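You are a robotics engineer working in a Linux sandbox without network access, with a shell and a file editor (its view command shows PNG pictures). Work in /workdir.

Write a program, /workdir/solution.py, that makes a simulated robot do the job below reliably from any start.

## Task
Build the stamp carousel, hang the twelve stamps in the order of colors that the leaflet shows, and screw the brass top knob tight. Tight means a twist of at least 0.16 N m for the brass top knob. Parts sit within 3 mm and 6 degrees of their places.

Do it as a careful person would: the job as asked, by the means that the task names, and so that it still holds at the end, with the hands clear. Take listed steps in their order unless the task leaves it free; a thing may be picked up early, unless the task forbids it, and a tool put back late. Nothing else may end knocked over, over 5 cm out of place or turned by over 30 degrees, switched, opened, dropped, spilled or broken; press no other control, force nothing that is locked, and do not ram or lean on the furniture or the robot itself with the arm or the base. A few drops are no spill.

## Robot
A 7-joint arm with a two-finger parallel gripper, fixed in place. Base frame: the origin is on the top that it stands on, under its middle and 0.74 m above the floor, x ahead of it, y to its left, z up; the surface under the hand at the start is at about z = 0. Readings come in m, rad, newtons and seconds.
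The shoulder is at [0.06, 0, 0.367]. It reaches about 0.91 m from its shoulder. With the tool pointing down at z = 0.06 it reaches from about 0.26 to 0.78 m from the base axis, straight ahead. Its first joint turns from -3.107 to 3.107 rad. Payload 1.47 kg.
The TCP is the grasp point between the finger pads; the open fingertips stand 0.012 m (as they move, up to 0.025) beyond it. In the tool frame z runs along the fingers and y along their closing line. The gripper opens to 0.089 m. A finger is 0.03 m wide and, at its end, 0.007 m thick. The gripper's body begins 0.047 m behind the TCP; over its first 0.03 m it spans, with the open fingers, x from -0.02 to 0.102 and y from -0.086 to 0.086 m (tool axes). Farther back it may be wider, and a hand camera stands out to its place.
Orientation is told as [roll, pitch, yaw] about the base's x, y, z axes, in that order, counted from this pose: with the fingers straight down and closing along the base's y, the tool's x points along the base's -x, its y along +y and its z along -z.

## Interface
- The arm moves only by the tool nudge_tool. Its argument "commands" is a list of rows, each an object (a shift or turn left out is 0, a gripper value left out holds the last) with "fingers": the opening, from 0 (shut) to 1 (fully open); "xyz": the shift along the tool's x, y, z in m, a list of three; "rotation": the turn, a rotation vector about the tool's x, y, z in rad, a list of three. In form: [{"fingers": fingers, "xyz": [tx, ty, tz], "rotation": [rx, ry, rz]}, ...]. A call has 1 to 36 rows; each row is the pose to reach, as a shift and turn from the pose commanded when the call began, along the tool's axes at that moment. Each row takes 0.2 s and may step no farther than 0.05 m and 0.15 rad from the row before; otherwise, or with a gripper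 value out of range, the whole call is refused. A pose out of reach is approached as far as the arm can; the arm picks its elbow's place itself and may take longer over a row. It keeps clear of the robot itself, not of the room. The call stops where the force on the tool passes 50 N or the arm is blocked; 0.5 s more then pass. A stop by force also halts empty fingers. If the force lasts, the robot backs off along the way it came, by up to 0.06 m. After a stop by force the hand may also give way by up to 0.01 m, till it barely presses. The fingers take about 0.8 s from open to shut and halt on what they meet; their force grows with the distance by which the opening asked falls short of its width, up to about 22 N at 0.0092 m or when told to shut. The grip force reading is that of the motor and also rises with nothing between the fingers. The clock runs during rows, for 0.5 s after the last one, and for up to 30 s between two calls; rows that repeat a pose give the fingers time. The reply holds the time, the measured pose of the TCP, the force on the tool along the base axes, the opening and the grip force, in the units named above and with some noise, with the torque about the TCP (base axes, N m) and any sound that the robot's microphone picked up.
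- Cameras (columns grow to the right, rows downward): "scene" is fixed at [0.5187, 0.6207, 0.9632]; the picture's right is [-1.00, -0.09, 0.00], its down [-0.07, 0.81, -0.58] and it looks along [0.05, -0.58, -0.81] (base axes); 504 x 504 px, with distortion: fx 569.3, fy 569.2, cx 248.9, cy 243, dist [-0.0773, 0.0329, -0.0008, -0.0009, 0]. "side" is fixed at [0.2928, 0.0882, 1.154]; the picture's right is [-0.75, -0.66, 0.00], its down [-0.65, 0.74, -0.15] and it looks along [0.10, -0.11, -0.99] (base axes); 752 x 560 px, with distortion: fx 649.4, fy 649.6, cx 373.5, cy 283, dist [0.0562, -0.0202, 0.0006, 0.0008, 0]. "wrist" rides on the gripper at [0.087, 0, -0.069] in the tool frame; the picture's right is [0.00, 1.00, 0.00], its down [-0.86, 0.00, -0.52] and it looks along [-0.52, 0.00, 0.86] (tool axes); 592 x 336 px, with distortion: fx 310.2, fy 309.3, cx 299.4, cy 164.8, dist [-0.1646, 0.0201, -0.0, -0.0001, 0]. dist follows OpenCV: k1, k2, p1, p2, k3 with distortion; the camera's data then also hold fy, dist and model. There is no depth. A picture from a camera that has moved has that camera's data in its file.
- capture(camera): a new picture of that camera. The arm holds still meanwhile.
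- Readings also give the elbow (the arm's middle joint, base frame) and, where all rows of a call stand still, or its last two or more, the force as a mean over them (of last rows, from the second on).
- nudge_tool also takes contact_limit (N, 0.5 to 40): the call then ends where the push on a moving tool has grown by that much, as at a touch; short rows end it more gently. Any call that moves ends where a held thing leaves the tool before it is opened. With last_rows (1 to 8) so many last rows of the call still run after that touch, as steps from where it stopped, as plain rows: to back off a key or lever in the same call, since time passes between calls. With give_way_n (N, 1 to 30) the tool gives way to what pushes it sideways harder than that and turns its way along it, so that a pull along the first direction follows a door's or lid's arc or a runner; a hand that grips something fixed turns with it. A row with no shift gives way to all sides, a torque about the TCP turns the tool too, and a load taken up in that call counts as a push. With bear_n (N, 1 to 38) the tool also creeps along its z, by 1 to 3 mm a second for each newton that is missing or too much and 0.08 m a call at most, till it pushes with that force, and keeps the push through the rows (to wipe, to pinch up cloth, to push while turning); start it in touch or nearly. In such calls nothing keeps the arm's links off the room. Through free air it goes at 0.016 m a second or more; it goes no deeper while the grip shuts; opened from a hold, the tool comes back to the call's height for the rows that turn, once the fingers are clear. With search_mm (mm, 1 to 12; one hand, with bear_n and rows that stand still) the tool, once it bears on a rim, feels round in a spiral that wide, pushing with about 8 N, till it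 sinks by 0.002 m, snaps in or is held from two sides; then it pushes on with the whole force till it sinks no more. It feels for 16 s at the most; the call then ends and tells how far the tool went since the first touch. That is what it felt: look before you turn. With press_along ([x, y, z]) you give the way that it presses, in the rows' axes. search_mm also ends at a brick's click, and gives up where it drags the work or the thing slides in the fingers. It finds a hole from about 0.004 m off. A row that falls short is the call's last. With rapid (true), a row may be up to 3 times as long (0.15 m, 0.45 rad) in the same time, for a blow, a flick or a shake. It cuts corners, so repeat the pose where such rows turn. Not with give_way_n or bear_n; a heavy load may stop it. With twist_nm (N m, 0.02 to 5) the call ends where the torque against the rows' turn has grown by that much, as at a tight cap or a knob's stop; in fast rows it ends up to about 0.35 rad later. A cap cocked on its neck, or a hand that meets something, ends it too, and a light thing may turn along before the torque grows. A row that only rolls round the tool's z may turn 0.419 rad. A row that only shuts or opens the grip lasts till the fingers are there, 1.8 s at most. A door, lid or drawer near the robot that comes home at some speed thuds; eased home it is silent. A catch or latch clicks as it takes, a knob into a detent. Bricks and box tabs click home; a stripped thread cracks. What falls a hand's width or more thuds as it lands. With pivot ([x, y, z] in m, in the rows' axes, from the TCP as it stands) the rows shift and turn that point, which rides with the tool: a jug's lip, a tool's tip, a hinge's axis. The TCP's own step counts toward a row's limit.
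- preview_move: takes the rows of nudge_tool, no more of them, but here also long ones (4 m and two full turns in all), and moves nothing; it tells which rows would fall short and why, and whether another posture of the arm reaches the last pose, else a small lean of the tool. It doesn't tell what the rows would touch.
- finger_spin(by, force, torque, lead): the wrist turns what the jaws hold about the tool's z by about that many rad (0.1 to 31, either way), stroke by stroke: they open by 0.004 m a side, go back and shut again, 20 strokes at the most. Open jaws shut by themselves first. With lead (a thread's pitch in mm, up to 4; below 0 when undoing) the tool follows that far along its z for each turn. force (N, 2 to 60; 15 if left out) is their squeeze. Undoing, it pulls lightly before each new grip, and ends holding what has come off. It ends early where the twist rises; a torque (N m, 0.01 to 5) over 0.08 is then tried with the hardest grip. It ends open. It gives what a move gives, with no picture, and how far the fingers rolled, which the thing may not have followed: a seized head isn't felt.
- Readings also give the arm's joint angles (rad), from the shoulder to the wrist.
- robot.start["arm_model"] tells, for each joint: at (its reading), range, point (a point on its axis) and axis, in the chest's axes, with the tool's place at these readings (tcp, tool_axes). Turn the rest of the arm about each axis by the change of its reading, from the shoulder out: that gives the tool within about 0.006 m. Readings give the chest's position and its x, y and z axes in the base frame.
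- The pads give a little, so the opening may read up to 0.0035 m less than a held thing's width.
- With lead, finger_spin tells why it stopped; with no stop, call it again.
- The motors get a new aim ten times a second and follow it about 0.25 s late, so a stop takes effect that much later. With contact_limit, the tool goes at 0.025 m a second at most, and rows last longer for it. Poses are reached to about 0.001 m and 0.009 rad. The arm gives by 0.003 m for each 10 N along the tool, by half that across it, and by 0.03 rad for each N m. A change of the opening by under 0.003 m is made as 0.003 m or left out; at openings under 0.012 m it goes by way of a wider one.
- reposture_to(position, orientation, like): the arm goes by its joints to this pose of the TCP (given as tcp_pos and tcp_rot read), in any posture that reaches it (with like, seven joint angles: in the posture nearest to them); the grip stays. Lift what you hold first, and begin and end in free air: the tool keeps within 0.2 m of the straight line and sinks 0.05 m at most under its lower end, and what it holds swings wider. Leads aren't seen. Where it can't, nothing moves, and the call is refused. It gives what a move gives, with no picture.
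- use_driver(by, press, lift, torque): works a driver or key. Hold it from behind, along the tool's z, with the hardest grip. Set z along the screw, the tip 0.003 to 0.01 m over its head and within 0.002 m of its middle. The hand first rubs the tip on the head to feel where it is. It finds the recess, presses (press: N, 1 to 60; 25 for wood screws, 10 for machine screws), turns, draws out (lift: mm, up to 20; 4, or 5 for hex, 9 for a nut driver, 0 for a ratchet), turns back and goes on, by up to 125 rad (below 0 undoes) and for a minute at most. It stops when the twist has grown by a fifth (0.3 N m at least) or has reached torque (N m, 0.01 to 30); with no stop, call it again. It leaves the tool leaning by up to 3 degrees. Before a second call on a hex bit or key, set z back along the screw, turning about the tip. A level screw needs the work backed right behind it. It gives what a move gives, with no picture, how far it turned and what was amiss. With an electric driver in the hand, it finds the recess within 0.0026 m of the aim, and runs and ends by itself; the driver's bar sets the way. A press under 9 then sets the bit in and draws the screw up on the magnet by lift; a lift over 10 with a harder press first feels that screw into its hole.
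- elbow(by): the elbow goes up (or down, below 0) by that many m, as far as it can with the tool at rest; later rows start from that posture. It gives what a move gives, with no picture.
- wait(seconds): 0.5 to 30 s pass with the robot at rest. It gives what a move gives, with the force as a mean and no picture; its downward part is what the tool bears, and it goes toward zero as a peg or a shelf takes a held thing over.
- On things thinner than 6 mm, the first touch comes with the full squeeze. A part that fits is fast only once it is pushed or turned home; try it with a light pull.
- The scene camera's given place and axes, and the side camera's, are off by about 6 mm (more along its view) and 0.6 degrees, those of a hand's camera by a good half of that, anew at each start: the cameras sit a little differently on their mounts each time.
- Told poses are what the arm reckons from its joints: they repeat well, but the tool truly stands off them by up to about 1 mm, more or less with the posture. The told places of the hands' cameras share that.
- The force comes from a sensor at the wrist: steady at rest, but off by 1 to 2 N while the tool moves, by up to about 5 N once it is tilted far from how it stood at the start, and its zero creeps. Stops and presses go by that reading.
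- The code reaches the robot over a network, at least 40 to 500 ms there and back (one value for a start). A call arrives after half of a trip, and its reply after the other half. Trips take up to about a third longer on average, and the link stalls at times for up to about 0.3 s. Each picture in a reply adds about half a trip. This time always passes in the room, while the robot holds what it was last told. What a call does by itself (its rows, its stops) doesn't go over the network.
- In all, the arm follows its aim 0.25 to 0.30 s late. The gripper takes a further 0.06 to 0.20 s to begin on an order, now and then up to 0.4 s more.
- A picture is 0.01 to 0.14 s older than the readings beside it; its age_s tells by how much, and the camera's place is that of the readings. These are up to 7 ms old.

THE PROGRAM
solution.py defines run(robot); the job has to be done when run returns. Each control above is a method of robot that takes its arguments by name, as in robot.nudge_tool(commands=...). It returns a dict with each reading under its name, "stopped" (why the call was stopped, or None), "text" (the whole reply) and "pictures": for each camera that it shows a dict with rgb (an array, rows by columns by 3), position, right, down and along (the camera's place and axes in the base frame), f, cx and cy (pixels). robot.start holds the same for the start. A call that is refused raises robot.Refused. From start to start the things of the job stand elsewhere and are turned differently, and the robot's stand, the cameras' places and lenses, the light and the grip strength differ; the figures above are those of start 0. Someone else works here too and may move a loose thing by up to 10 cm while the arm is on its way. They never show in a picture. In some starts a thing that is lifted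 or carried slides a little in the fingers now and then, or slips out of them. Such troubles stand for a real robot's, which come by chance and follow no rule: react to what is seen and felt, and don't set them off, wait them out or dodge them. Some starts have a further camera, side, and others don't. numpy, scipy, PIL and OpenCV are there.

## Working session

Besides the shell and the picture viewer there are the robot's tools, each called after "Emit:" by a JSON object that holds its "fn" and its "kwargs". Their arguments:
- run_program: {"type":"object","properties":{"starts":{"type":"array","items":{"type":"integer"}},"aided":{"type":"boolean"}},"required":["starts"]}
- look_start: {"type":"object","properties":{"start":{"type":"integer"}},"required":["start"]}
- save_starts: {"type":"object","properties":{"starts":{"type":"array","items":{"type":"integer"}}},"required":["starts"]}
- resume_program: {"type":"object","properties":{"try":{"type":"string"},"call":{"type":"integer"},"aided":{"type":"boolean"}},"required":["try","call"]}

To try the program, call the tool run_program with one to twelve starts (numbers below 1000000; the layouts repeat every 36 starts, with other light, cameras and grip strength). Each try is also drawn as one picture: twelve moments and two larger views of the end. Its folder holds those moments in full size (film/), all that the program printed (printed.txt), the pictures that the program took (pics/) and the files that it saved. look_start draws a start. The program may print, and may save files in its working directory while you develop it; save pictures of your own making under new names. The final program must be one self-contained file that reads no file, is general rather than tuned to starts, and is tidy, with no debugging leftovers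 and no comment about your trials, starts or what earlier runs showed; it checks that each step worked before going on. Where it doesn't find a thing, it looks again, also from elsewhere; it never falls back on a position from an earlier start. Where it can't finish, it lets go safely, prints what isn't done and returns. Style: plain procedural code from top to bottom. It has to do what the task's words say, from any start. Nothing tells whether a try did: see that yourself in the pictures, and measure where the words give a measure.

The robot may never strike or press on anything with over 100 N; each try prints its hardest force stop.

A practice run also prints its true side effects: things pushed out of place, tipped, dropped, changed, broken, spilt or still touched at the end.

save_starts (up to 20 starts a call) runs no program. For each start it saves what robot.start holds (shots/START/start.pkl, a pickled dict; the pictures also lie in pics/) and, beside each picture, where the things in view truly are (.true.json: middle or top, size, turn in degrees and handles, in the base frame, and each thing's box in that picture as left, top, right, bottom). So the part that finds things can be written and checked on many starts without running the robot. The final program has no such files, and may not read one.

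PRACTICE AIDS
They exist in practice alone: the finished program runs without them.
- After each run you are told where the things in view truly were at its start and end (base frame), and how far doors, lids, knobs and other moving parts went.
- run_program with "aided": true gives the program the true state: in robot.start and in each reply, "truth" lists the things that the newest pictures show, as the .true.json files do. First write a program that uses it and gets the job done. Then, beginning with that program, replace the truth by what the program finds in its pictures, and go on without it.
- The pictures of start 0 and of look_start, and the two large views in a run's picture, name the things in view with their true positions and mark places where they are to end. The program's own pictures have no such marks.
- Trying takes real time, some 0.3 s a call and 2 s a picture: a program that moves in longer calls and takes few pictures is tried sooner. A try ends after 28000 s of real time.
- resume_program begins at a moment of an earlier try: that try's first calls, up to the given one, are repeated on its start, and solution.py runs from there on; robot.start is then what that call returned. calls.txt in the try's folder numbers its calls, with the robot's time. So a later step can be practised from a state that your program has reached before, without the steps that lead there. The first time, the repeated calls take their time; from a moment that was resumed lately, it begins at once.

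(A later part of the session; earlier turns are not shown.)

```bash
cd /workdir && cat src/g_looking.py src/i_run.py dev/dbg.py mk.sh
```

```text
# ---------------------------------------------------------------- looking round

def look_at(robot, target, yaw, slant=0.5, distance=0.31):
    """Takes a picture of a place, looking as nearly towards the yaw as there is room for; None if there is none."""
    held = holding()
    # A held rack hides the middle of the picture, so the place is then seen past its side.
    sides = (-0.85, 0.85) if held is not None and held['kind'] in RACKS else (0,)
    plans = [{'cost': abs(change) + 8 * farther + abs(flatter), 'opening': FULL_OPENING,
              'poses': [aimed(target + side * (distance + farther) * heading(yaw + change + np.pi / 2), yaw + change, slant + flatter, distance + farther)]}
             for change in np.arange(-12, 12) * np.pi / 12 for farther in (0, 0.05, 0.12) for flatter in (0, 0.25, 0.5) for side in sides]
    for plan in plans:
        plan['cost'] += 0.5 * np.linalg.norm(plan['poses'][0][0] - state['p'])
    plan = best_plan([plan for plan in plans if cramp(*plan['poses'][0]) == 0], obstacles(), held)
    if plan is None:
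        return None
    try:
        travel(robot, *plan['poses'][0], FULL_OPENING if held is None else None)
    except OutOfReach:
        return None
    return look(robot)


def look_twice(robot, target, rolls=(-1.1, -2.5), **options):
    """Pictures of a place from two sides."""
    rolls = sorted(rolls, key=lambda roll: abs(roll - here_in_arm()[3]))
    views = [look_at(robot, target, azimuth(target) + roll, **options) for roll in rolls]
    return [view for view in views if view is not None]


def arrange():
    """Puts what is on the carousel where the stand and the racks' turns say that it is."""
    for thing in things_at('stand'):
        thing['p'] = state['stand']['p'] * (1, 1, 0) + thing['seat'] * UP
    for stamp in things_at('rack'):
        stamp.update(p=hanging_place(stamp['rack'], slot_angle(stamp)), R=np.eye(3))


def slot_angle(stamp):
    return yaw_of(stamp['rack']) + stamp['slot'] * pitch_of(stamp['rack']['kind'])


def hanging_place(rack, angle):
    return rack['p'] + RACKS[rack['kind']][3] * heading(angle) + (DISC - HEAD_UNDERSIDE) * UP


def carried():
    return [in_world(held) for held in things_at('hand')]


def carousel():
    """The stand with all that is on it, as one body."""
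    return together(state['stand'], things_at('stand', 'rack'))


def find_stand(robot, attempt):
    """Looks for the stand round its last place, farther with each attempt; tells whether it is found."""
    stand = state['stand']
    stand['where'] = 'lost'
    views = look_twice(robot, stand['p'] + 0.08 * UP, (-0.1 - attempt, -1.5 - attempt), distance=0.33)
    turns = np.arange(-np.pi, np.pi, np.pi / 24) if things_at('rack') else np.arange(-3, 3) * np.pi / 24 if things_at('stand') else (0.0,)
    found = candidates(views, carousel(), 0.08 + 0.04 * attempt, 0.006, 4, turns, others=carried())
    fit(views, found, FLAT_TURNING, carried(), reaches=(6, 4, 3, 2, 1.5))
    best = max(found, key=lambda thing: thing['match'])
    if best['match'] > 0.45:
        for thing in things_at('stand'):
            thing['R'] = best['R'] @ stand['R'].T @ thing['R']
        stand.update(p=best['p'], where='table')
        arrange()
    return stand['where'] == 'table'


def measure_rod(robot, views=None):
    """Takes the stand's place from two near pictures of its rod, and gives them; finds the stand first if it has gone."""
    stand = state['stand']
    for attempt in range(4):
        if (attempt > 0 or stand['where'] == 'lost') and not find_stand(robot, attempt):
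            continue
        if attempt > 0 or views is None:
            views = look_twice(robot, stand['p'] + 0.17 * UP, distance=0.23)
        found = settle(views, carousel(), carried(), 0.008)
        if found['match'] > 0.45:
            stand['p'] = found['p']
            arrange()
            fit(views, [stand], FLAT, things_at('stand', 'rack') + carried(), reaches=(3, 2, 1.5, 1.5))
            state['rod seen'] = found['match'], stand['match'], stand['p'] - found['p'], stand['p']
            arrange()
            return views
    raise Trouble("the stand can't be found")


def has_stayed(view):
    """Whether a view shows the stand where it is believed to be."""
    found = settle([view], carousel(), carried(), 0.003)
    state['stand seen'] = found['match'], found['p'] - state['stand']['p']
    return found['match'] > 0.4 and np.linalg.norm(found['p'] - state['stand']['p']) < 0.003


def likely_stands(views, place, span):
    """Places within the arm's working range where the views seem to show the stand, best first."""
    found = candidates(views, make_thing('stand', place), span, 0.008, 8)
    return [stand for stand in found if 0.22 < radius_of(stand['p']) < 0.68] or found


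def look_round(robot):
    """Finds the stand and the leaflet, and gives four pictures, all round, from over the stand."""
    pictures = robot.start['pictures']
    views = [fixed_view(pictures[name]) for name in pictures if name != 'wrist']
    views.append(hand_view(pictures['wrist'], state['told'], state['mount'], state['reply']['gripper_width']))
    line(robot, [*state['p'][:2], HIGHEST_HAND])
    place = likely_stands(views, [0.35, 0, 0], 0.55)[0]['p']
    for attempt in range(4):
        views = []
        for roll in np.radians([-45, -135, -225, -315])[::(-1) ** attempt]:
            travel(robot, place + HIGHEST_HAND * UP, posture(azimuth(place) + roll, 0.17 + 0.05 * attempt), FULL_OPENING)
            views.append(look(robot))
        stand = likely_stands(views[1:], place, 0.4)[0]
        calibrate(views[1:], [stand])
        if is_seen(stand):
            place = stand['p']
            state['leaflet'] = find_leaflet(views, place)
            if state['leaflet'] is not None:
                state['stand'] = dict(stand, where='table')
                return views
        state['mount'].update(state['told'])
    raise Trouble("the stand and the leaflet can't be found")


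STOCK = {'large rack': 1, 'small rack': 1, 'dish': 1, 'stamp': 12, 'long sleeve': 2, 'knob': 1, 'short sleeve': 1}


def take_stock(views, kinds):
    """Notes all loose parts of these kinds that the views show."""
    state['things'] = []
    for kind in kinds:
        found = discover(views, kind, state['stand']['p'], 0.55, STOCK[kind], in_sight())
        state['things'] += [dict(thing, name=kind, where='table') for thing in found if is_on_the_table(thing['p'])]


def is_on_the_table(place, overhang=0.15):
    """Whether a place lies between the leaflet and the robot, give or take an overhang, and not in the robot's foot."""
    leaflet = state['leaflet']
    x, y, _ = (place - leaflet['p']) @ leaflet['R']
    front = (ARM_AXIS - leaflet['p']) @ leaflet['R'][:, 1]
    return front - overhang < y < (0 if abs(x) < 0.2 else 0.17) and radius_of(place) > 0.11


def survey(robot):
    """Finds all parts, and where the hand camera truly sits."""
    wide = look_round(robot)
    take_stock(wide, ('large rack', 'small rack', 'dish', 'stamp'))
    groups = [[thing['p'] for thing in state['things'] if (thing['kind'] == 'stamp') == stamps] for stamps in (False, True)]
    near = []
    for group, rolls in zip(groups, ((-5.5, -1.1), (-1.5, -2.8))):
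        if group:
            near += look_twice(robot, np.mean(group, 0), rolls)
    rod = measure_rod(robot)
    calibrate(wide + near + rod, [state['stand']] + [thing for thing in state['things'] if thing['kind'] != 'dish'])
    state['mount']['slack'] = 6
    fit(rod, [state['stand']], FLAT)
    fit(wide + near + rod, [state['leaflet']], FLAT_TURNING)
    take_stock(wide + near, STOCK)
    for thing in state['things']:
        if thing['kind'] == 'stamp':
            thing['colour'] = head_colour(near + rod, thing)
    state['things'] = [thing for thing in state['things'] if thing.get('colour', 0) is not None]
    for kind, count in STOCK.items():
        for _ in range(count - sum(thing['kind'] == kind for thing in state['things'])):
            state['things'].append(dict(make_thing(kind, state['stand']['p']), name=kind, where='lost'))
            hunt(robot, state['things'][-1])
    state['homes'] = [dict(thing) for thing in state['things']]


def read_leaflet(robot):
    """Gives each stamp the rack and the slot that the leaflet's drawing from above shows for its colour."""
    leaflet = state['leaflet']
    stamps = [thing for thing in state['things'] if thing['kind'] == 'stamp']
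    heads = np.array([stamp['colour'] for stamp in stamps])
    for aside, distance in ((-0.9, 0.25), (-0.5, 0.3), (-1.2, 0.28)):
        view = look_at(robot, on_sheet(leaflet, *np.array(PLAN_PLACE)), yaw_of(leaflet) + np.pi / 2 + aside, 0.62, distance)
        picture = None if view is None else plan_picture(view, leaflet)
        if picture is not None:
            dots = plan_colours(picture)
            gaps = colour_gaps(dots - dots.mean(0), heads - heads.mean(0))
            places, order = linear_sum_assignment(gaps ** 2)
            if gaps[places, order].max() < 0.45:
                for place, k in zip(places, order):
                    rack = part('large rack' if place < 8 else 'small rack')
                    stamps[k].update(rack=rack, slot=place % 8, name=f"stamp for slot {place % 8 + 1} of the {rack['name']}")
                return
    raise Trouble("the order of the colours can't be read")


def part(kind):
    return next(thing for thing in state['things'] if thing['kind'] == kind and (kind in RACKS or thing['where'] != 'stand'))


def recognise(views, found, wanted):
    """The part that a stray is: the wanted one or, by its colour, another stamp that has gone; None if it is like none."""
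    if found['kind'] != 'stamp':
        return wanted
    colour = head_colour(views, found, in_sight())
    if colour is None:
        return None
    wanted.setdefault('colour', colour)
    gone = [thing for thing in things_at('lost', 'table') if 'colour' in thing
            and (thing['where'] == 'lost' or not is_seen(settle(views, thing, in_sight())))]
    gaps = colour_gaps([colour], [thing['colour'] for thing in gone])[0]
    state['colour seen'] = gaps.min(), gone[np.argmin(gaps)]['name']
    return gone[np.argmin(gaps)] if gaps.min() < 0.45 else None


def hunt(robot, thing):
    """Looks for a part that isn't where it was, standing or fallen: first there, then farther and farther round."""
    thing['where'] = 'lost'
    last, tried = middle_of(thing) * (1, 1, 0), []
    rings = [(0, 1), (0.2, 6), (0.42, 10), (0.65, 14)]
    for place in [last + radius * heading(2 * np.pi * k / count) for radius, count in rings for k in range(count)]:
        if np.any(place != last) and not (is_on_the_table(place, 0.05) and radius_of(place) < 0.9):
            continue
        guesses = [guess for view in look_twice(robot, place, distance=0.34) for guess in spot_strays(view, thing['kind'], place, in_sight())]
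        for guess in sorted(guesses, key=lambda guess: -guess['match'])[:4]:
            if not is_on_the_table(guess['p']) or sum(gap_across(guess, other) < 0.02 for other in tried) >= 1 + is_seen(guess):
                continue
            close = look_twice(robot, middle_of(guess), ((-1.1, -2.5), (-0.4, -3.4))[len(tried) % 2], distance=0.24)
            tried.append(guess)
            found = pin_down(close, guess, in_sight()) if len(close) == 2 else None
            state['stray %d seen' % len(tried)] = (guess, guess['match']) + (() if found is None else (found, found['match'], found['R'][:, 2]))
            owner = None if found is None else recognise(close, found, thing)
            if owner is not None:
                owner.update(p=found['p'], R=found['R'], where='table')
            if owner is thing:
                return
    raise Trouble(f"the {thing['name']} can't be found")


# ---------------------------------------------------------------- the job

def persist(step, robot, *arguments):
    """Carries out a step, starting it anew when something goes wrong on the way."""
    for attempt in range(6):
        try:
            return step(robot, *arguments)
        except (Trouble, robot.Refused) as trouble:
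            if attempt == 5:
                raise
            print(f'Trying again: {trouble}.')
            if holding() is None and state['reply']['gripper_width'] < 0.02:
                set_fingers(robot, 0.034)
                line(robot, state['p'] - 0.04 * state['R'][:, 2], step=0.01)


def get_ready(robot):
    survey(robot)
    read_leaflet(robot)


def add(robot, kind, seat):
    """Puts the next part of a kind on the rod."""
    thing = max((t for t in things_at('table', 'lost') if t['kind'] == kind), key=lambda t: radius_of(t['p']))
    thing['seat'] = seat
    persist(screw_on if kind == 'knob' else mount, robot, thing)


def let_go(robot):
    """Leaves the hand empty and clear of the work."""
    try:
        if holding() is not None:
            put_down(robot)
    except (Trouble, robot.Refused):
        if holding() is not None:
            line(robot, state['p'] - held_height() * UP, step=0.005, contact_limit=3)
            release(robot, 'lost')
    line(robot, [*state['p'][:2], HIGHEST_HAND], contact_limit=10)


def run(robot):
    start_up(robot)
    try:
        persist(get_ready, robot)
        add(robot, 'long sleeve', 0.022)
        add(robot, 'large rack', 0.072)
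        fill_rack(robot, part('large rack'))
        add(robot, 'long sleeve', 0.092)
        add(robot, 'small rack', 0.142)
        fill_rack(robot, part('small rack'))
        add(robot, 'short sleeve', 0.162)
        add(robot, 'dish', 0.188)
        add(robot, 'knob', 0.2235)
        print('Done.')
    except (Trouble, robot.Refused) as trouble:
        missing = sorted({thing['kind'] for thing in things_at('table', 'lost', 'hand')})
        print(f"Not done: {trouble}. The knob isn't tight; not in place: {', '.join(missing) or 'nothing else known'}.")
        let_go(robot)

# ---- debugging wrapper (development only)
import pickle as _pk, time as _time, traceback as _tb, builtins as _bi
np.set_printoptions(precision=4,suppress=True,linewidth=220)
_log=open('log.txt','w',buffering=1); _depth=[0]
def L(*a): _bi.print(*a,file=_log)
def print(*a): L('PRINT',*a); _bi.print('t%.0f'%state['reply']['time'],*a)
def _short(a):
    if isinstance(a,dict) and 'kind' in a: return '%s@%s'%(a.get('name',a['kind']),np.round(a['p'],4))
    if isinstance(a,dict) and 'poses' in a: return str({k:round(float(v),3) for k,v in a.items() if k not in('poses','thing')})
    if isinstance(a,(float,np.floating)): return '%.4f'%a
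    if isinstance(a,(str,int,bool)): return str(a)
    if isinstance(a,np.ndarray) and a.size<=3: return str(a)
    return ''
def _trace(name):
    f=globals()[name]
    def g(*a,**k):
        L('>'*(_depth[0]+1),name,*[s for s in map(_short,a) if s]); _depth[0]+=1; old=state.get('tag'); state['tag']=name
        try: r=f(*a,**k)
        finally: _depth[0]-=1; state['tag']=old
        notes=[(key,state.pop(key)) for key in list(state) if key.endswith(' seen') or key=='in hand']
        if notes or _short(r): L('<'*(_depth[0]+1),name,_short(r),*['%s: %s'%(k,' '.join(map(_short,v))) for k,v in notes])
        if name in('survey','read_leaflet'): L(*[_short(t)+' m%.2f'%t.get('match',0) for t in state['things']+[state['stand'],state['leaflet']]]); L('mount',state['mount']['p']-state['told']['p'],Rotation.from_matrix(state['told']['R'].T@state['mount']['R']).as_rotvec())
        return r
    globals()[name]=g
for _n in 'survey look_round measure_rod read_leaflet hunt plan_grasp pick lift release put_down thread lower_to_seat see_rack insert_stamp take_hung_stamp inspect_slot seat_stamp is_on_its_seat has_stayed find_stand screw_on see_knob restore_posture let_go'.split()+globals().get('_MORE',[]):
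    if _n in globals(): _trace(_n)
def _plain(t): return {k:v for k,v in t.items() if k!='rack'}
_CAP=globals().get('_CAP',260)
def _held_truth(r):
    h=holding(); T=r.get('truth')
    if h is None or not T: return ''
    m=middle_of(in_world(h)); t=min(T,key=lambda t:np.linalg.norm(t['centre']-m)); d=t['centre']-m
    return 'true-held %s world %s tool %s %s'%(t['name'],d,state['R'].T@d,{k:v for k,v in t.items() if k not in('name','centre','box')}) if np.linalg.norm(d)<0.03 else ''
class Spy:
    def __init__(s,r): s.r=r; s.start=r.start; s.Refused=r.Refused; s.n=0; s.k=0; s.truth=r.start.get('truth')
    def __getattr__(s,name):
        f=getattr(s.r,name)
        def g(**kw):
            try: r=f(**kw)
            except s.Refused as e: L('   REFUSED',name,e); raise
            s.n+=1
            if name=='capture':
                for c,p in r['pictures'].items():
                    p=dict(p); p['w']=state['reply']['gripper_width']; p['truth']=r.get('truth'); p['tag']=state.get('tag',''); p['n']=s.n; p['mount']=dict(state.get('mount',{})); p['told']=state.get('told'); p['camera']=c
                    p['things']=[_plain(t) for t in state['things']]; p['stand']=state['stand']; p['leaflet']=state['leaflet']; p['rgb']=cv2.imencode('.png',p['rgb'])[1]
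                    s.k+=1; _pk.dump(p,open('v%03d.pkl'%s.k,'wb')); L('   [%d] picture v%03d %s'%(s.n,s.k,c),_held_truth(r))
                    if s.k>_CAP: raise RuntimeError('picture cap')
            else:
                ex=[l[:150] for l in r['text'].split('\n') if l.split(':')[0] not in ('time','tcp_pos','tcp_rot','contact_force','moment','gripper_width','gripper_force','joint angles','elbow','chest position','chest axes',"joints allow a turn about the tool's z of",'mean force')]
                ex=[l.replace('the force on the tool changed by as much as was asked; the commanded pose now lies on the row\'s line, as far along as the tool got','touch') for l in ex]
                L('   [%d] %s%s t%.0f'%(s.n,name[:5],len(kw.get('commands',[])),r['time']),r['tcp_pos'],np.round(r['tcp_rot'],2).tolist(),'F',r['contact_force'],'w',r['gripper_width'],'q',np.round(r['joint angles'],1).tolist(),*ex)
                if 'heard' in r['text']: _bi.print('t%.0f'%r['time'],[l for l in ex if 'heard' in l])
            return r
        return g
_run=run
def run(robot):
    try: _run(Spy(robot))
    except Exception: L(_tb.format_exc()); _bi.print(_tb.format_exc()[-500:])
#!/bin/bash
# usage: mk.sh [final | experiment.py]
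cd /workdir
if [ "$1" = final ]; then cat src/*.py | grep -v " seen'\] = " > solution.py; else cat src/*.py $1 dev/dbg.py > solution.py; fi
python -m py_compile solution.py && wc -l solution.py
```

```bash
cd /workdir && sed -n 1,300p src/h_handling.py
```

```text
# ---------------------------------------------------------------- picking up and putting down

def lean_of(held):
    """The lean of the hand at which a held part is upright."""
    return np.arctan2(-held['R'][0, 2], -held['R'][2, 2])


def carrying_pose(held, place, yaw):
    """The tool pose at which a held part stands upright at a place."""
    R = posture(yaw, lean_of(held))
    return place - R @ held['p'], R


def in_tool(thing, p, R):
    """A part as the fingers hold it when they shut at a tool pose: they centre it between them."""
    own_p, own_R = R.T @ (thing['p'] - p), R.T @ thing['R']
    square_up = np.cross(own_R[:, 2], own_R[:, 2] * (1, 0, 1))
    return dict(thing, p=own_p * (1, 0, 1), R=turn(square_up) @ own_R)


def grasp_pose(thing, yaw, lean):
    """The tool pose at which the fingers take a part as deeply as they may."""
    width, _, lowest, _ = GRIPS[thing['kind']]
    R = posture(yaw, lean)
    if is_upright(thing):
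        across = 0.0 if thing['kind'] == 'long sleeve' else 0.013 * lean
        grip = thing['p'] + lowest * thing['R'][:, 2]
    else:
        across = np.clip(0.015 * lean, -0.012, 0.012)
        grip = thing['p'] + (0.045 if thing['kind'] == 'stamp' else 0.55 * HEIGHTS[thing['kind']]) * thing['R'][:, 2]
        grip[2] = max(grip[2] - width / 2, 0) + 0.002
    return grip + (0.015 - abs(across)) * abs(np.sin(lean)) * UP - R @ (across, 0, fingertip(width)), R


def suits(held, spare=0.0):
    """Whether a part can go to its place as it is held, with so much lean to spare."""
    lean = lean_of(held)
    if abs(lean) > 0.9 - spare:
        return False
    p, R = carrying_pose(held, held.get('seat', 0) * UP, 0)
    width, _, lowest, _ = GRIPS[held['kind']]
    fingertips = hand_corners(p, R, hand_blocks(width)[:2])[:, 2].min() - held.get('seat', 0)
    if held['kind'] == 'stamp':
        return spare - 0.05 < lean < 0.55 - spare and HEAD_UNDERSIDE + 0.0005 < fingertips < 0.05
    return fingertips > min(lowest, 0.004) - 0.002 and room(p, R, width, SURFACES['stand']) > 0.0015 + 0.02 * spare


def end_for_end(sleeve):
    return dict(sleeve, p=sleeve['p'] + HEIGHTS[sleeve['kind']] * sleeve['R'][:, 2], R=sleeve['R'] * (1, -1, -1))


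def grasps(thing):
    """Ways to take a part; those cost least that suit its place, then those that let it be stood up."""
    width, opening, _, best_lean = GRIPS[thing['kind']]
    yaws, leans = azimuth(thing['p']) - np.arange(0.3, 5.6, 0.15), best_lean + np.arange(-0.65, 0.66, 0.05)
    if not is_upright(thing):
        leans, opening = np.arange(-0.95, 0.9, 0.1), width + 0.012
    if abs(thing['R'][2, 2]) < 0.93:
        yaws = np.arctan2(thing['R'][1, 2], thing['R'][0, 2]) + np.array([0, np.pi])[:, None] + np.array([-0.2, 0, 0.2])
    plans = []
    for lean in leans[np.abs(leans) < 0.96]:
        for k, yaw in enumerate(np.ravel(yaws)):
            p, R = grasp_pose(thing, yaw, lean)
            if k == 0 or thing['R'][2, 2] < 0.9999:
                held = in_tool(thing, p, R)
                unfit = (2 * abs(lean_of(held) - best_lean) + 6 * (not suits(held, 0.08)) + 6 * (abs(lean_of(held)) > 0.95)
                         + 5 * abs(thing['R'][:, 2] @ R[:, 1]))
            plans.append({'cost': unfit + 0.3 * abs(wrap(yaw - azimuth(p) + 1.6)), 'yaw': yaw, 'lean': lean, 'opening': opening,
                          'thing': thing, 'poses': [(p - back * R[:, 2], R) for back in (0, 0.035, 0.075)]})
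    return plans


def plan_grasp(thing, refused=()):
    """The best way to take a part, but for those near the refused ones; None if there is no room for any."""
    plans = grasps(thing) + (grasps(end_for_end(thing)) if 'sleeve' in thing['kind'] and not is_upright(thing) else [])
    plan = best_plan([plan for plan in plans if all(abs(wrap(plan['yaw'] - other['yaw'])) + abs(plan['lean'] - other['lean']) > 0.25
                                                    for other in refused)], obstacles(but=[thing]))
    if plan is not None:
        thing.update(plan['thing'])
    return plan


def is_itself(view, found, thing):
    """Whether a part found at a thing's place is that thing."""
    if not is_seen(found):
        return False
    colour = head_colour([view], found) if thing['kind'] == 'stamp' else None
    return colour is None or colour_gaps([colour], [thing['colour']])[0, 0] < 0.45


def grip(robot, thing, p, R):
    """Shuts the fingers on a part at a tool pose; tells whether they hold it."""
    width, opening = GRIPS[thing['kind']][0], state['reply']['gripper_width']
    line(robot, p, R, step=0.005, contact_limit=4)
    # Beside a fallen part, a finger may land on a tray's rim and still reach below the part's middle.
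    if np.linalg.norm(state['p'] - p) < (0.004 if is_upright(thing) else 0.008) and abs(set_fingers(robot, 0) - width) < 0.004:
        thing.update(in_tool(thing, state['p'], state['R']), where='hand')
        return True
    set_fingers(robot, opening)
    line(robot, state['p'] - 0.06 * R[:, 2])
    return False


def pick(robot, thing):
    """Picks a part up from the table, wherever it is by now; tells whether there was room for that."""
    refused = []
    for _ in range(6):
        before, sought = dict(thing), thing['where'] == 'lost'
        if sought:
            hunt(robot, thing)
        plan = plan_grasp(thing, refused)
        if plan is None:
            return False
        travel(robot, *plan['poses'][-1], plan['opening'])
        view = look(robot)
        found = settle([view], thing, in_sight(), 0.012)
        state['part seen'] = found['match'], view['tool_R'].T @ (found['p'] - thing['p'])
        if is_itself(view, found, thing):
            thing.update(R=found['R'], p=thing['p'] if is_upright(thing) and gap_across(found, thing) < 0.004 else found['p'])
        elif not (sought and gap_across(before, thing) < 0.004):
            thing['where'] = 'lost'
            continue
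        if grip(robot, thing, *grasp_pose(thing, plan['yaw'], plan['lean'])):
            lift(robot)
            return True
        refused.append(plan)
        thing['where'] = 'lost'
    raise Trouble(f"the {thing['name']} can't be picked up")


def lift(robot):
    """Lifts what is held off the table; next to the robot's own plate, the hand draws back as it rises."""
    p, R = state['p'], state['R']
    if min(room(p + rise * UP, R, state['reply']['gripper_width'], ROBOT_PLATE, holding()) for rise in (0.02, 0.04, 0.07)) < 0.01:
        line(robot, p + 0.004 * UP - 0.02 * R[:, 2], step=0.004, contact_limit=12)
        line(robot, state['p'] + 0.02 * UP + 0.025 * heading(np.arctan2(-R[1, 2], -R[0, 2])), step=0.008, contact_limit=12)
    follow(robot, straight((state['p'], R), (state['p'] + 0.014 * UP, R), 0.007)
           + straight((state['p'] + 0.014 * UP, R), (state['p'] + 0.065 * UP, R), 0.02))


def release(robot, where):
    """Opens the fingers and draws them back along their length."""
    held = holding()
    held.update(in_world(held), where=where)
    set_fingers(robot, GRIPS[held['kind']][0] + 0.011)
    follow(robot, straight((state['p'], state['R']), (state['p'] - 0.02 * state['R'][:, 2], state['R']), 0.008)
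           + straight((state['p'] - 0.02 * state['R'][:, 2], state['R']), (state['p'] - 0.06 * state['R'][:, 2], state['R']), 0.02))


def resting_pose(held, spot, yaw, lean):
    """The tool pose at which a held part touches the table, its middle over a spot."""
    R = posture(yaw, lean)
    return spot - (R @ middle_of(held)) * (1, 1, 0) - (cloud([held]) @ R[2]).min() * UP, R


def flat_spots(size):
    """Places with level ground for a part of a size: where the racks lay, and the bare table round the stand."""
    spots = []
    for home in state['homes']:
        spare = RADII[home['kind']] - size
        if home['kind'] in RACKS and spare >= 0:
            spots += [home['p'] + spare * heading(azimuth(home['p']) + np.pi + aside) for aside in (-1.6, -0.5, 0.5, 1.6)]
    for radius in (0.13 + size, 0.19 + size):
        for angle in np.arange(0, 2 * np.pi, 0.3):
            spot = state['stand']['p'] * (1, 1, 0) + radius * heading(angle)
            if is_on_the_table(spot, 0) and all(np.linalg.norm(spot - home['p']) > RADII[home['kind']] + size + 0.05 for home in state['homes']):
                spots.append(spot)
    return spots


def put_down(robot):
    """Stands the held part on a free spot, or else lays it there so that it can be taken more handily."""
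    held, points = holding(), obstacles()
    upright, size, plans = lean_of(held), max(RADII[held['kind']], HEIGHTS[held['kind']] / 2), []
    leans = [upright] + [upright - np.sign(upright) * ON_ITS_SIDE[kind][0] for kind in ON_ITS_SIDE if kind == held['kind']]
    for spot in flat_spots(size):
        gap = np.linalg.norm((points - spot)[:, :2], axis=1).min() - size
        for roll in np.arange(0.4, 5.6, 0.3) if gap > 0.02 else ():
            yaw = azimuth(spot) - roll
            for lean in [lean for lean in leans if abs(lean) < 1.05]:
                p, R = resting_pose(held, spot, yaw, lean)
                poses = [(p, R), (p + 0.03 * UP, R), (p - 0.06 * R[:, 2], R)]
                if lean != upright:
                    steep = posture(yaw + np.pi * (upright < 0), -0.95)
                    poses += [(spot + 0.015 * UP - back * steep[:, 2], steep) for back in (0.02, 0.095)]
                plans.append({'cost': 0.1 / min(gap, 0.07) + 4 * abs(radius_of(spot) - 0.42) + 0.3 * abs(roll - 1.6) + 8 * (lean != upright),
                              'opening': GRIPS[held['kind']][1], 'poses': poses})
    plan = best_plan(plans, points)
    if plan is None:
        raise Trouble(f"there is no room to put the {held['name']} down")
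    p, R = plan['poses'][0]
    travel(robot, p + 0.03 * UP, R)
    line(robot, p - 0.012 * UP, R, step=0.004, contact_limit=2.5)
    height = p[2] + R[2] @ held['p']
    release(robot, 'table')
    held['p'][2] = height
    if is_upright(held):
        held['R'] = turn(UP * yaw_of(held))


def part_in_the_way(thing):
    """The loose part nearest to a thing that there is room to take."""
    grip_place = dict(thing, p=thing['p'] + 0.3 * HEIGHTS[thing['kind']] * thing['R'][:, 2])
    for other in sorted(things_at('table'), key=lambda other: gap_across(other, grip_place) - RADII[other['kind']]):
        if other is not thing and gap_across(other, grip_place) < 0.1 + RADII[other['kind']] and plan_grasp(other) is not None:
            return other
    raise Trouble(f"there is no room to take the {thing['name']}")


def fetch(robot, thing):
    """Gets a part into the fingers as its place needs it, setting aside what is in the way and taking a new grip if need be."""
    for _ in range(9):
        if thing['where'] == 'hand' and suits(thing):
            return
        if holding() is not None:
            put_down(robot)
        if not pick(robot, thing):
            pick(robot, part_in_the_way(thing))
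    raise Trouble(f"the {thing['name']} can't be gripped as its place needs")


# ---------------------------------------------------------------- threading parts onto the rod

def on_rod(held, height, yaw):
    return carrying_pose(held, state['stand']['p'] * (1, 1, 0) + height * UP, yaw)


def held_height():
    return in_world(holding())['p'][2]


def is_by_the_rod(thing, distance):
    return np.linalg.norm((thing['p'] - state['stand']['p'])[:2]) < distance


def threading_yaw(held):
    plans = []
    for roll in np.arange(0.4, 5.6, 0.2):
        yaw = azimuth(state['stand']['p']) - roll
        p, R = on_rod(held, held['seat'], yaw)
        plans.append({'cost': 0.5 * abs(roll - 1.4), 'yaw': yaw, 'opening': GRIPS[held['kind']][0] + 0.011,
                      'poses': [(p, R), (p - 0.06 * R[:, 2], R), on_rod(held, ROD_TOP + 0.03, yaw)]})
    plan = best_plan(plans, obstacles(but=things_at('stand') + [state['stand']]))
    if plan is None:
        raise Trouble(f"there is no room to put the {held['name']} on the rod")
    return plan['yaw']


def steer(robot, p, R):
    """Goes to a pose, more closely than one move does."""
    for _ in range(3):
        line(robot, p, R, step=0.01)
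        if np.linalg.norm((state['p'] - p)[:2]) < 0.0007:
            return


def lower_to_seat(robot, seat):
    """Lowers the held part along the rod, easing it on where it binds; tells whether it came to rest."""
    unloaded, seated, stuck = np.array(state['reply']['contact_force']), min(seat + 0.004, ROD_TOP - 0.0043), False
    for _ in range(8):
        if line(robot, state['p'] - (held_height() - seat + 0.006) * UP, step=0.005, contact_limit=4):
            return False
        before = held_height()
        if before < seated:
            break
        search = {'search_mm': 4} if stuck else {}
        note(robot.nudge_tool(commands=[{}] * (1 if search else 25), bear_n=6, press_along=[float(v) for v in -state['R'][2]], **search))
        check_grip()
        stuck = held_height() > before - 0.002
        if (stuck and search) or held_height() < seated or not is_by_the_rod(in_world(holding()), 0.009):
            break
        push = (np.array(note(robot.wait(seconds=0.5))['contact_force']) - unloaded) * (1, 1, 0)
        line(robot, state['p'] + np.clip(0.0003 * push, -0.0012, 0.0012))
    return True


def thread(robot, thing):
    """Slides a part down the rod to its seat, and keeps hold of it."""
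    fetch(robot, thing)
    stand = state['stand']
    view = look_at(robot, stand['p'] + 0.11 * UP, azimuth(stand['p']) - 1.4, 1.0, 0.27)
    if view is None or not has_stayed(view):
        measure_rod(robot)
    yaw = threading_yaw(thing)
    travel(robot, *on_rod(thing, ROD_TOP + 0.02, yaw))
    steer(robot, *on_rod(thing, ROD_TOP + 0.01, yaw))
    rests = lower_to_seat(robot, thing['seat'])
    state['seat seen'] = held_height() - thing['seat'], in_world(thing)['p'] - stand['p']
    if not (rests and is_by_the_rod(in_world(thing), 0.009) and thing['seat'] - 0.005 < held_height() < min(thing['seat'] + 0.015, ROD_TOP - 0.0015)):
        line(robot, state['p'] + (ROD_TOP + 0.03 - held_height()) * UP, step=0.005, contact_limit=15)
        put_down(robot)
        measure_rod(robot)
        raise Trouble(f"the {thing['name']} didn't go down to its seat")


def is_on_its_seat(robot, thing):
    """Whether a part that left the fingers by the rod is on its seat; if so, that is noted."""
    if thing['where'] != 'lost' or not is_by_the_rod(thing, 0.02):
```

```bash
cd /workdir && sed -n 301,560p src/h_handling.py; cat dev/t34.py dev/t15.py
```

```text
        return False
    seated = make_thing(thing['kind'], state['stand']['p'] * (1, 1, 0) + thing['seat'] * UP)
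    for rolls in ((-1.1, -2.5), (-0.4, -1.8)):
        views = look_twice(robot, state['stand']['p'] + 0.17 * UP, rolls, distance=0.23)
        found = settle(views, seated, things_at('stand', 'rack'), 0.008)
        state['on seat seen'] = found['match'], found['p'] - seated['p']
        if found['match'] > 0.32:
            thing.update(where='stand', R=found['R'])
            arrange()
            measure_rod(robot, views)
            return True
    return False


def mount(robot, thing):
    """Puts a part on the rod and lets go of it, unless it has slid there by itself."""
    if thing['where'] == 'stand' or is_on_its_seat(robot, thing):
        return
    thread(robot, thing)
    release(robot, 'lost')
    if not is_on_its_seat(robot, thing):
        raise Trouble(f"the {thing['name']} isn't on its seat")


# ---------------------------------------------------------------- hanging the stamps

# How far a stamp's neck moves sideways in its slot before it takes the rack along.
NECK_PLAY = 0.0012


def hanging_pose(held, rack, angle, out=0.0, up=0.0):
    """The tool pose at which a held stamp is at its place in a slot at an angle, or so far outside and above it."""
    return carrying_pose(held, hanging_place(rack, angle) + out * heading(angle) + up * UP, angle + np.pi)


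def hanging_side(rack, angles, sweep):
    """The best of the angles round the rod for the hand to work at and then swing clockwise by the sweep; None if none will do."""
    stamp = make_thing('stamp', np.zeros(3))
    held = in_tool(stamp, *grasp_pose(stamp, 0, GRIPS['stamp'][3]))
    plans = [{'cost': abs(wrap(angle + np.pi - azimuth(rack['p']) + 0.9)), 'angle': angle, 'opening': 0.035,
              'poses': [hanging_pose(held, rack, angle, 0.037)] + [hanging_pose(held, rack, angle - swing) for swing in np.linspace(0, sweep, 3)]}
             for angle in angles]
    plan = best_plan(plans, obstacles(but=things_at('stand', 'rack') + [state['stand']]))
    return None if plan is None else plan['angle']


def stamps_of(rack):
    return [thing for thing in state['things'] if thing.get('rack') is rack]


def see_turn(view, rack):
    """Notes how a view shows a rack to be turned, by its slots and its stamps' colours; tells whether it shows it on the rod."""
    count, pitch = RACKS[rack['kind']][0], pitch_of(rack['kind'])
    hung = [stamp for stamp in stamps_of(rack) if stamp['where'] == 'rack']
    others = [thing for thing in in_sight() if thing is not rack and not any(thing is stamp for stamp in hung)] + carried()
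    found = settle([view], together(rack, hung), others, 0.006)
    state[rack['kind'] + ' seen'] = found['match'], found['p'] - rack['p'], yaw_of(found), wrap(yaw_of(found) - yaw_of(rack))
    if found['match'] < 0.45 or np.linalg.norm(found['p'] - rack['p']) > 0.003:
        return False
    likeness = np.zeros(count)
    for k in range(count):
        colour = head_colour([view], make_thing('stamp', hanging_place(rack, yaw_of(found) + k * pitch)), others)
        for stamp in hung if colour is not None else ():
            likeness[k - stamp['slot']] += max(0.35 - colour_gaps([colour], [stamp['colour']])[0, 0], -0.25)
    state[rack['kind'] + ' colours seen'] = len(hung), likeness[0], likeness[1:].max()
    slots_on = np.argmax(likeness) if likeness[0] < -0.1 and likeness.max() > 0.15 else 0
    rack['R'] = turn(UP * (yaw_of(found) + slots_on * pitch))
    arrange()
    return True


def see_rack(robot, rack, angle):
    """Looks down on a rack from one side, notes how the racks are turned, and gives the picture."""
    for attempt in range(3):
        view = look_at(robot, rack['p'] + 0.03 * heading(angle), angle + np.pi + 0.4 * attempt, 0.7, 0.28)
        if view is not None and see_turn(view, rack):
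            if rack['kind'] == 'small rack':
                see_turn(view, part('large rack'))
            return view
        measure_rod(robot)
    raise Trouble(f"the {rack['name']} can't be made out on the rod")


def inspect_slot(robot, stamp, side):
    """Looks whether a stamp hangs in its slot, and hangs straight, clear of the studs at the mouth; notes where it is."""
    rack = stamp['rack']
    view = see_rack(robot, rack, side + wrap(slot_angle(stamp) - side) / 2)
    others = [thing for thing in in_sight() if thing is not stamp]
    place, outward = hanging_place(rack, slot_angle(stamp)), heading(slot_angle(stamp))
    heads = [settle([view], make_thing('head', place + out * outward), [t for t in others if t is not rack], 0.005) for out in (0, 0.011)]
    head = max(heads, key=lambda head: head['match'])
    foot = settle([view], dict(head, kind='foot'), others + [head], 0.006)
    askew = is_seen(foot) and (foot['p'] - head['p']) @ outward > 0.0007
    state['head seen'] = head['match'], turn(-UP * slot_angle(stamp)) @ (head['p'] - place), foot['match'], (foot['p'] - head['p']) @ outward
    stamp.update(p=head['p'], R=head['R'], where='rack' if is_seen(head) else 'lost',
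                 checked=is_seen(head) and np.linalg.norm(head['p'] - place) < 0.004 and not askew)


def insert_stamp(robot, stamp, side):
    """Fetches a stamp and slides its neck into its slot from outside."""
    rack = stamp['rack']
    fetch(robot, stamp)
    see_rack(robot, rack, side + wrap(slot_angle(stamp) - side) / 2)
    if stamp_at_hand([stamp], side) is None:
        raise Trouble(f"the {rack['name']} has been turned")
    outside, inside = [hanging_pose(stamp, rack, slot_angle(stamp), out, 0.01) for out in (0.037, 0)]
    travel(robot, *outside)
    line(robot, *inside, step=0.004, contact_limit=3)
    if np.linalg.norm(state['p'] - inside[0]) > 0.006:
        line(robot, *outside, step=0.005)
        put_down(robot)
        raise Trouble(f"the {stamp['name']} didn't go into its slot")


def take_hung_stamp(robot, stamp):
    p, R = grasp_pose(stamp, slot_angle(stamp) + np.pi, GRIPS['stamp'][3])
    travel(robot, p - 0.05 * R[:, 2], R, GRIPS['stamp'][1])
    if not grip(robot, stamp, p, R):
        raise Trouble(f"the {stamp['name']} can't be gripped in its slot")


def angle_round_rod(place):
    return np.arctan2(*(place - state['stand']['p'])[1::-1])


def seat_stamp(robot, stamp, end):
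    """Turns the rack by the held stamp, whose neck is in its slot, to an end angle, and lets the stamp down."""
    rack, start = stamp['rack'], slot_angle(stamp)
    play = np.sign(wrap(end - start)) * NECK_PLAY / RACKS[rack['kind']][3]
    try:
        follow(robot, straight((state['p'], state['R']), hanging_pose(stamp, rack, start, 0, 0.008), 0.004)
               + spaced(lambda s: hanging_pose(stamp, rack, start + s * (wrap(end - start) + play), 0, 0.008), 0.005), contact_limit=8)
        line(robot, *hanging_pose(stamp, rack, angle_round_rod(in_world(stamp)['p']) - play, 0, -0.003), step=0.003, contact_limit=2.5)
        release(robot, 'rack')
    finally:
        rack['R'] = turn(UP * (angle_round_rod((stamp if holding() is None else in_world(stamp))['p']) - stamp['slot'] * pitch_of(rack['kind'])))
        stamp['checked'] = False
        arrange()


def stamp_at_hand(stamps, side):
    """Of these stamps, the one whose slot is nearest to a side and has room for the hand; None if there is none."""
    for stamp in sorted(stamps, key=lambda stamp: abs(wrap(slot_angle(stamp) - side))):
        if abs(wrap(slot_angle(stamp) - side)) < 1.3 and hanging_side(stamp['rack'], [slot_angle(stamp)], 0) is not None:
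            return stamp
    return None


def waiting_stamps(rack):
    return [stamp for stamp in stamps_of(rack) if not stamp.get('checked')]


def misalignment(rack):
    """How far a rack is turned from where the leaflet shows it over the large rack."""
    return wrap(yaw_of(rack) - yaw_of(part('large rack')))


def end_angle(stamp, side):
    """Where to leave a slot: so that the next one comes to the working side, or at last as the leaflet shows it."""
    rack, pitch = stamp['rack'], pitch_of(stamp['rack']['kind'])
    aligned = slot_angle(stamp) - misalignment(rack)
    if all(other is stamp for other in waiting_stamps(rack)):
        if abs(misalignment(rack)) < 0.3 or abs(wrap(aligned - side + pitch / 2)) < pitch / 2 + 0.25:
            return aligned
    return side - pitch


def working_side(rack):
    side = hanging_side(rack, np.arange(0, 2 * np.pi, 0.1), pitch_of(rack['kind']))
    if side is None:
        raise Trouble(f"there is no room to hang stamps on the {rack['name']}")
    return side


def serve_slot(robot, rack):
    """Hangs the stamp of the slot at hand, or takes hold of it if it hangs there, and turns the rack on by it."""
    side = working_side(rack)
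    stamp = stamp_at_hand(waiting_stamps(rack), side) or stamp_at_hand(stamps_of(rack), side)
    if stamp is None:
        raise Trouble(f"no slot of the {rack['name']} can be reached")
    if stamp['where'] == 'rack' or (stamp['where'] == 'lost' and is_by_the_rod(stamp, 0.11)):
        if holding() is not None:
            put_down(robot)
        inspect_slot(robot, stamp, side)
    if stamp['where'] == 'rack':
        take_hung_stamp(robot, stamp)
    else:
        insert_stamp(robot, stamp, side)
    seat_stamp(robot, stamp, end_angle(stamp, side))
    inspect_slot(robot, stamp, side)


def number_slots(robot, rack):
    """Counts an empty rack's slots so that, filled in turn, it ends lined up with the large rack."""
    count, pitch, side = RACKS[rack['kind']][0], pitch_of(rack['kind']), working_side(rack)
    see_rack(robot, rack, side)
    last = np.argmin(np.abs(wrap(yaw_of(part('large rack')) + np.arange(count) * pitch - side + pitch / 2)))
    first = stamp_at_hand(stamps_of(rack), side)
    if first is not None:
        rack['R'] = turn(UP * (slot_angle(first) - (last + 1) * pitch))


def fill_rack(robot, rack):
    """Hangs a rack's stamps one after the other from the same side, turning the rack on by a slot each time."""
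    persist(number_slots, robot, rack)
    for round_number in range(4 * RACKS[rack['kind']][0]):
        persist(serve_slot, robot, rack)
        if not waiting_stamps(rack) and abs(misalignment(rack)) < 0.035 + 0.002 * round_number:
            return
    raise Trouble(f"the stamps don't hang on the {rack['name']} as they should")


# ---------------------------------------------------------------- the knob

TIGHT_KNOB = 0.2163


def see_knob(robot, knob):
    """Notes how high the knob sits on the rod, or that it isn't there."""
    views = look_twice(robot, state['stand']['p'] + 0.21 * UP, slant=0.9, distance=0.22)
    trials = [make_thing('knob', state['stand']['p'] * (1, 1, 0) + height * UP) for height in np.linspace(TIGHT_KNOB, knob['seat'], 4)]
    fit(views, trials, np.array([0.003, 0.003, 0.003, 0, 0, 0]))
    found = max(trials, key=lambda trial: trial['match'])
    state['knob seen'] = found['match'], found['p'] - state['stand']['p']
    knob.update(p=found['p'], R=found['R'], where='stand' if is_seen(found) else 'lost')


def screw_on(robot, knob):
    """Sets the knob on the rod and turns it down till it is tight."""
    if knob['where'] == 'lost' and is_by_the_rod(knob, 0.02):
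        see_knob(robot, knob)
    if knob['where'] == 'stand':
        p, R = grasp_pose(knob, azimuth(knob['p']) - 1.4, 0)
        travel(robot, p + 0.03 * UP, R, GRIPS['knob'][1])
        steer(robot, p, R)
    else:
        thread(robot, knob)
        knob.update(in_world(knob), where='stand')
        if np.linalg.norm((state['p'] - knob['p'])[:2]) > 0.001 or state['R'][2, 2] > -0.9995:
            set_fingers(robot, 0.042)
            on_top = make_thing('knob', [*state['stand']['p'][:2], knob['p'][2]])
            steer(robot, *grasp_pose(on_top, np.arctan2(state['R'][1, 1], state['R'][0, 1]) - np.pi / 2, 0))
    # Weak fingers slip before they reach the higher twist; the lower one is still above what counts as tight.
    for torque in (0.24, 0.24, 0.24, 0.19):
        if note(robot.finger_spin(by=15, force=15, torque=torque, lead=1.25))['stopped']:
            break
    tight = 'torque' in str(state['reply']['stopped'])
    line(robot, state['p'] + 0.05 * UP)
    see_knob(robot, knob)
    if not tight or knob['where'] != 'stand' or knob['p'][2] > TIGHT_KNOB + 0.003:
        raise Trouble("the knob didn't come tight")
from t15 import *
def show(t): return None if t is None else '%s ax%s m%.2f s%.2f'%(middle_of(t).round(4),t['R'][:,2].round(2),t['match'],t['shown'])
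for run,kind,wide,close in (('016_start50','stamp',(22,23,24,25),(28,29)),('013_start1','long sleeve',(14,15,16,17),(18,19)),('016_start53','stamp',(41,42),(43,44)),('016_start55','dish',(96,97),(98,99))):
    G=[]
    for v in views_of(run,wide):
        restore(v); lost=things_at('lost')[0]; t0=time.time(); g=spot_strays(v,kind,middle_of(lost),in_sight()); G+=g
        print(run,v['pic']['tag'],'%.1fs'%(time.time()-t0),[show(t) for t in g[:3]])
    vs=views_of(run,close); t0=time.time(); g=max(G,key=lambda t:t['match']); f=pin_down(vs,g,in_sight()); print('  PIN',show(f),'%.1fs'%(time.time()-t0))
    if f is not None:
        o=recognise(vs,f,lost); print('  ',o['name'],state.get('colour seen')); o.update(p=f['p'],R=f['R'],where='table'); t0=time.time(); pl=plan_grasp(o)
        print('  ',pl and {k:round(x,3) for k,x in pl.items() if k not in('poses','thing')},'%.1fs'%(time.time()-t0), pl is None and part_in_the_way(o)['p'])
import os; os.chdir("/workdir"); from v import *
import time
def restore(v):
    p=v['pic']; state.update(things=p['things'],stand=p['stand'],leaflet=p['leaflet'],told=p['told'],mount=p['mount'],p=v['tool_p'],R=v['tool_R'],homes=[],blocked=[])
    for t in p['things']:
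        if 'slot' in t: t['rack']=part('large rack' if 'large' in t['name'] else 'small rack')
if __name__=='__main__':
    vs=views_of('013_start10',(66,67)); restore(vs[0]); t0=time.time()
    f=settle(vs,carousel(),carried(),0.008); print(f['match'],f['p']-state['stand']['p'],time.time()-t0)
    vs=views_of('013_start10',(68,69)); t0=time.time(); state['stand']['p']+=(0.05,0.03,0); arrange()
    found=candidates(vs,carousel(),0.12,0.006,4,np.arange(-np.pi,np.pi,np.pi/24)); fit(vs,found,FLAT_TURNING,reaches=(6,4,3,2,1.5)); print([(f['p'],f['match'],wrap(yaw_of(f)-yaw_of(state['stand']))) for f in found],time.time()-t0)
    v=views_of('013_start0',(62,))[0]; restore(v); rack=part('small rack'); t0=time.time()
    hung=[s for s in things_at('rack') if s['rack'] is rack]; others=[t for t in in_sight() if t is not rack and not any(t is s for s in hung)]+carried()
    f=settle([v],together(rack,hung),others,0.006); print(f['match'],f['p']-rack['p'],yaw_of(f),yaw_of(rack),time.time()-t0)
    v=views_of('013_start1',(20,))[0]; restore(v); s=[t for t in state['things'] if t['kind']=='long sleeve' and not is_upright(t)][0]
    pl=plan_grasp(s,[]); print({k:x for k,x in pl.items() if k!='poses'})
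    for lean in (-0.95,-0.85,-0.75,-0.65):
        h=in_tool(s,*grasp_pose(s,-1.23,lean)); p,R=carrying_pose(h,0.022*UP,0); print(lean,lean_of(h),suits(h),p,hand_corners(p,R,hand_blocks(0.02)[:2])[:,2].min(),room(p,R,0.02,SURFACES['stand']), room(*grasp_pose(s,-1.38,lean),0.038,obstacles([s])))
```

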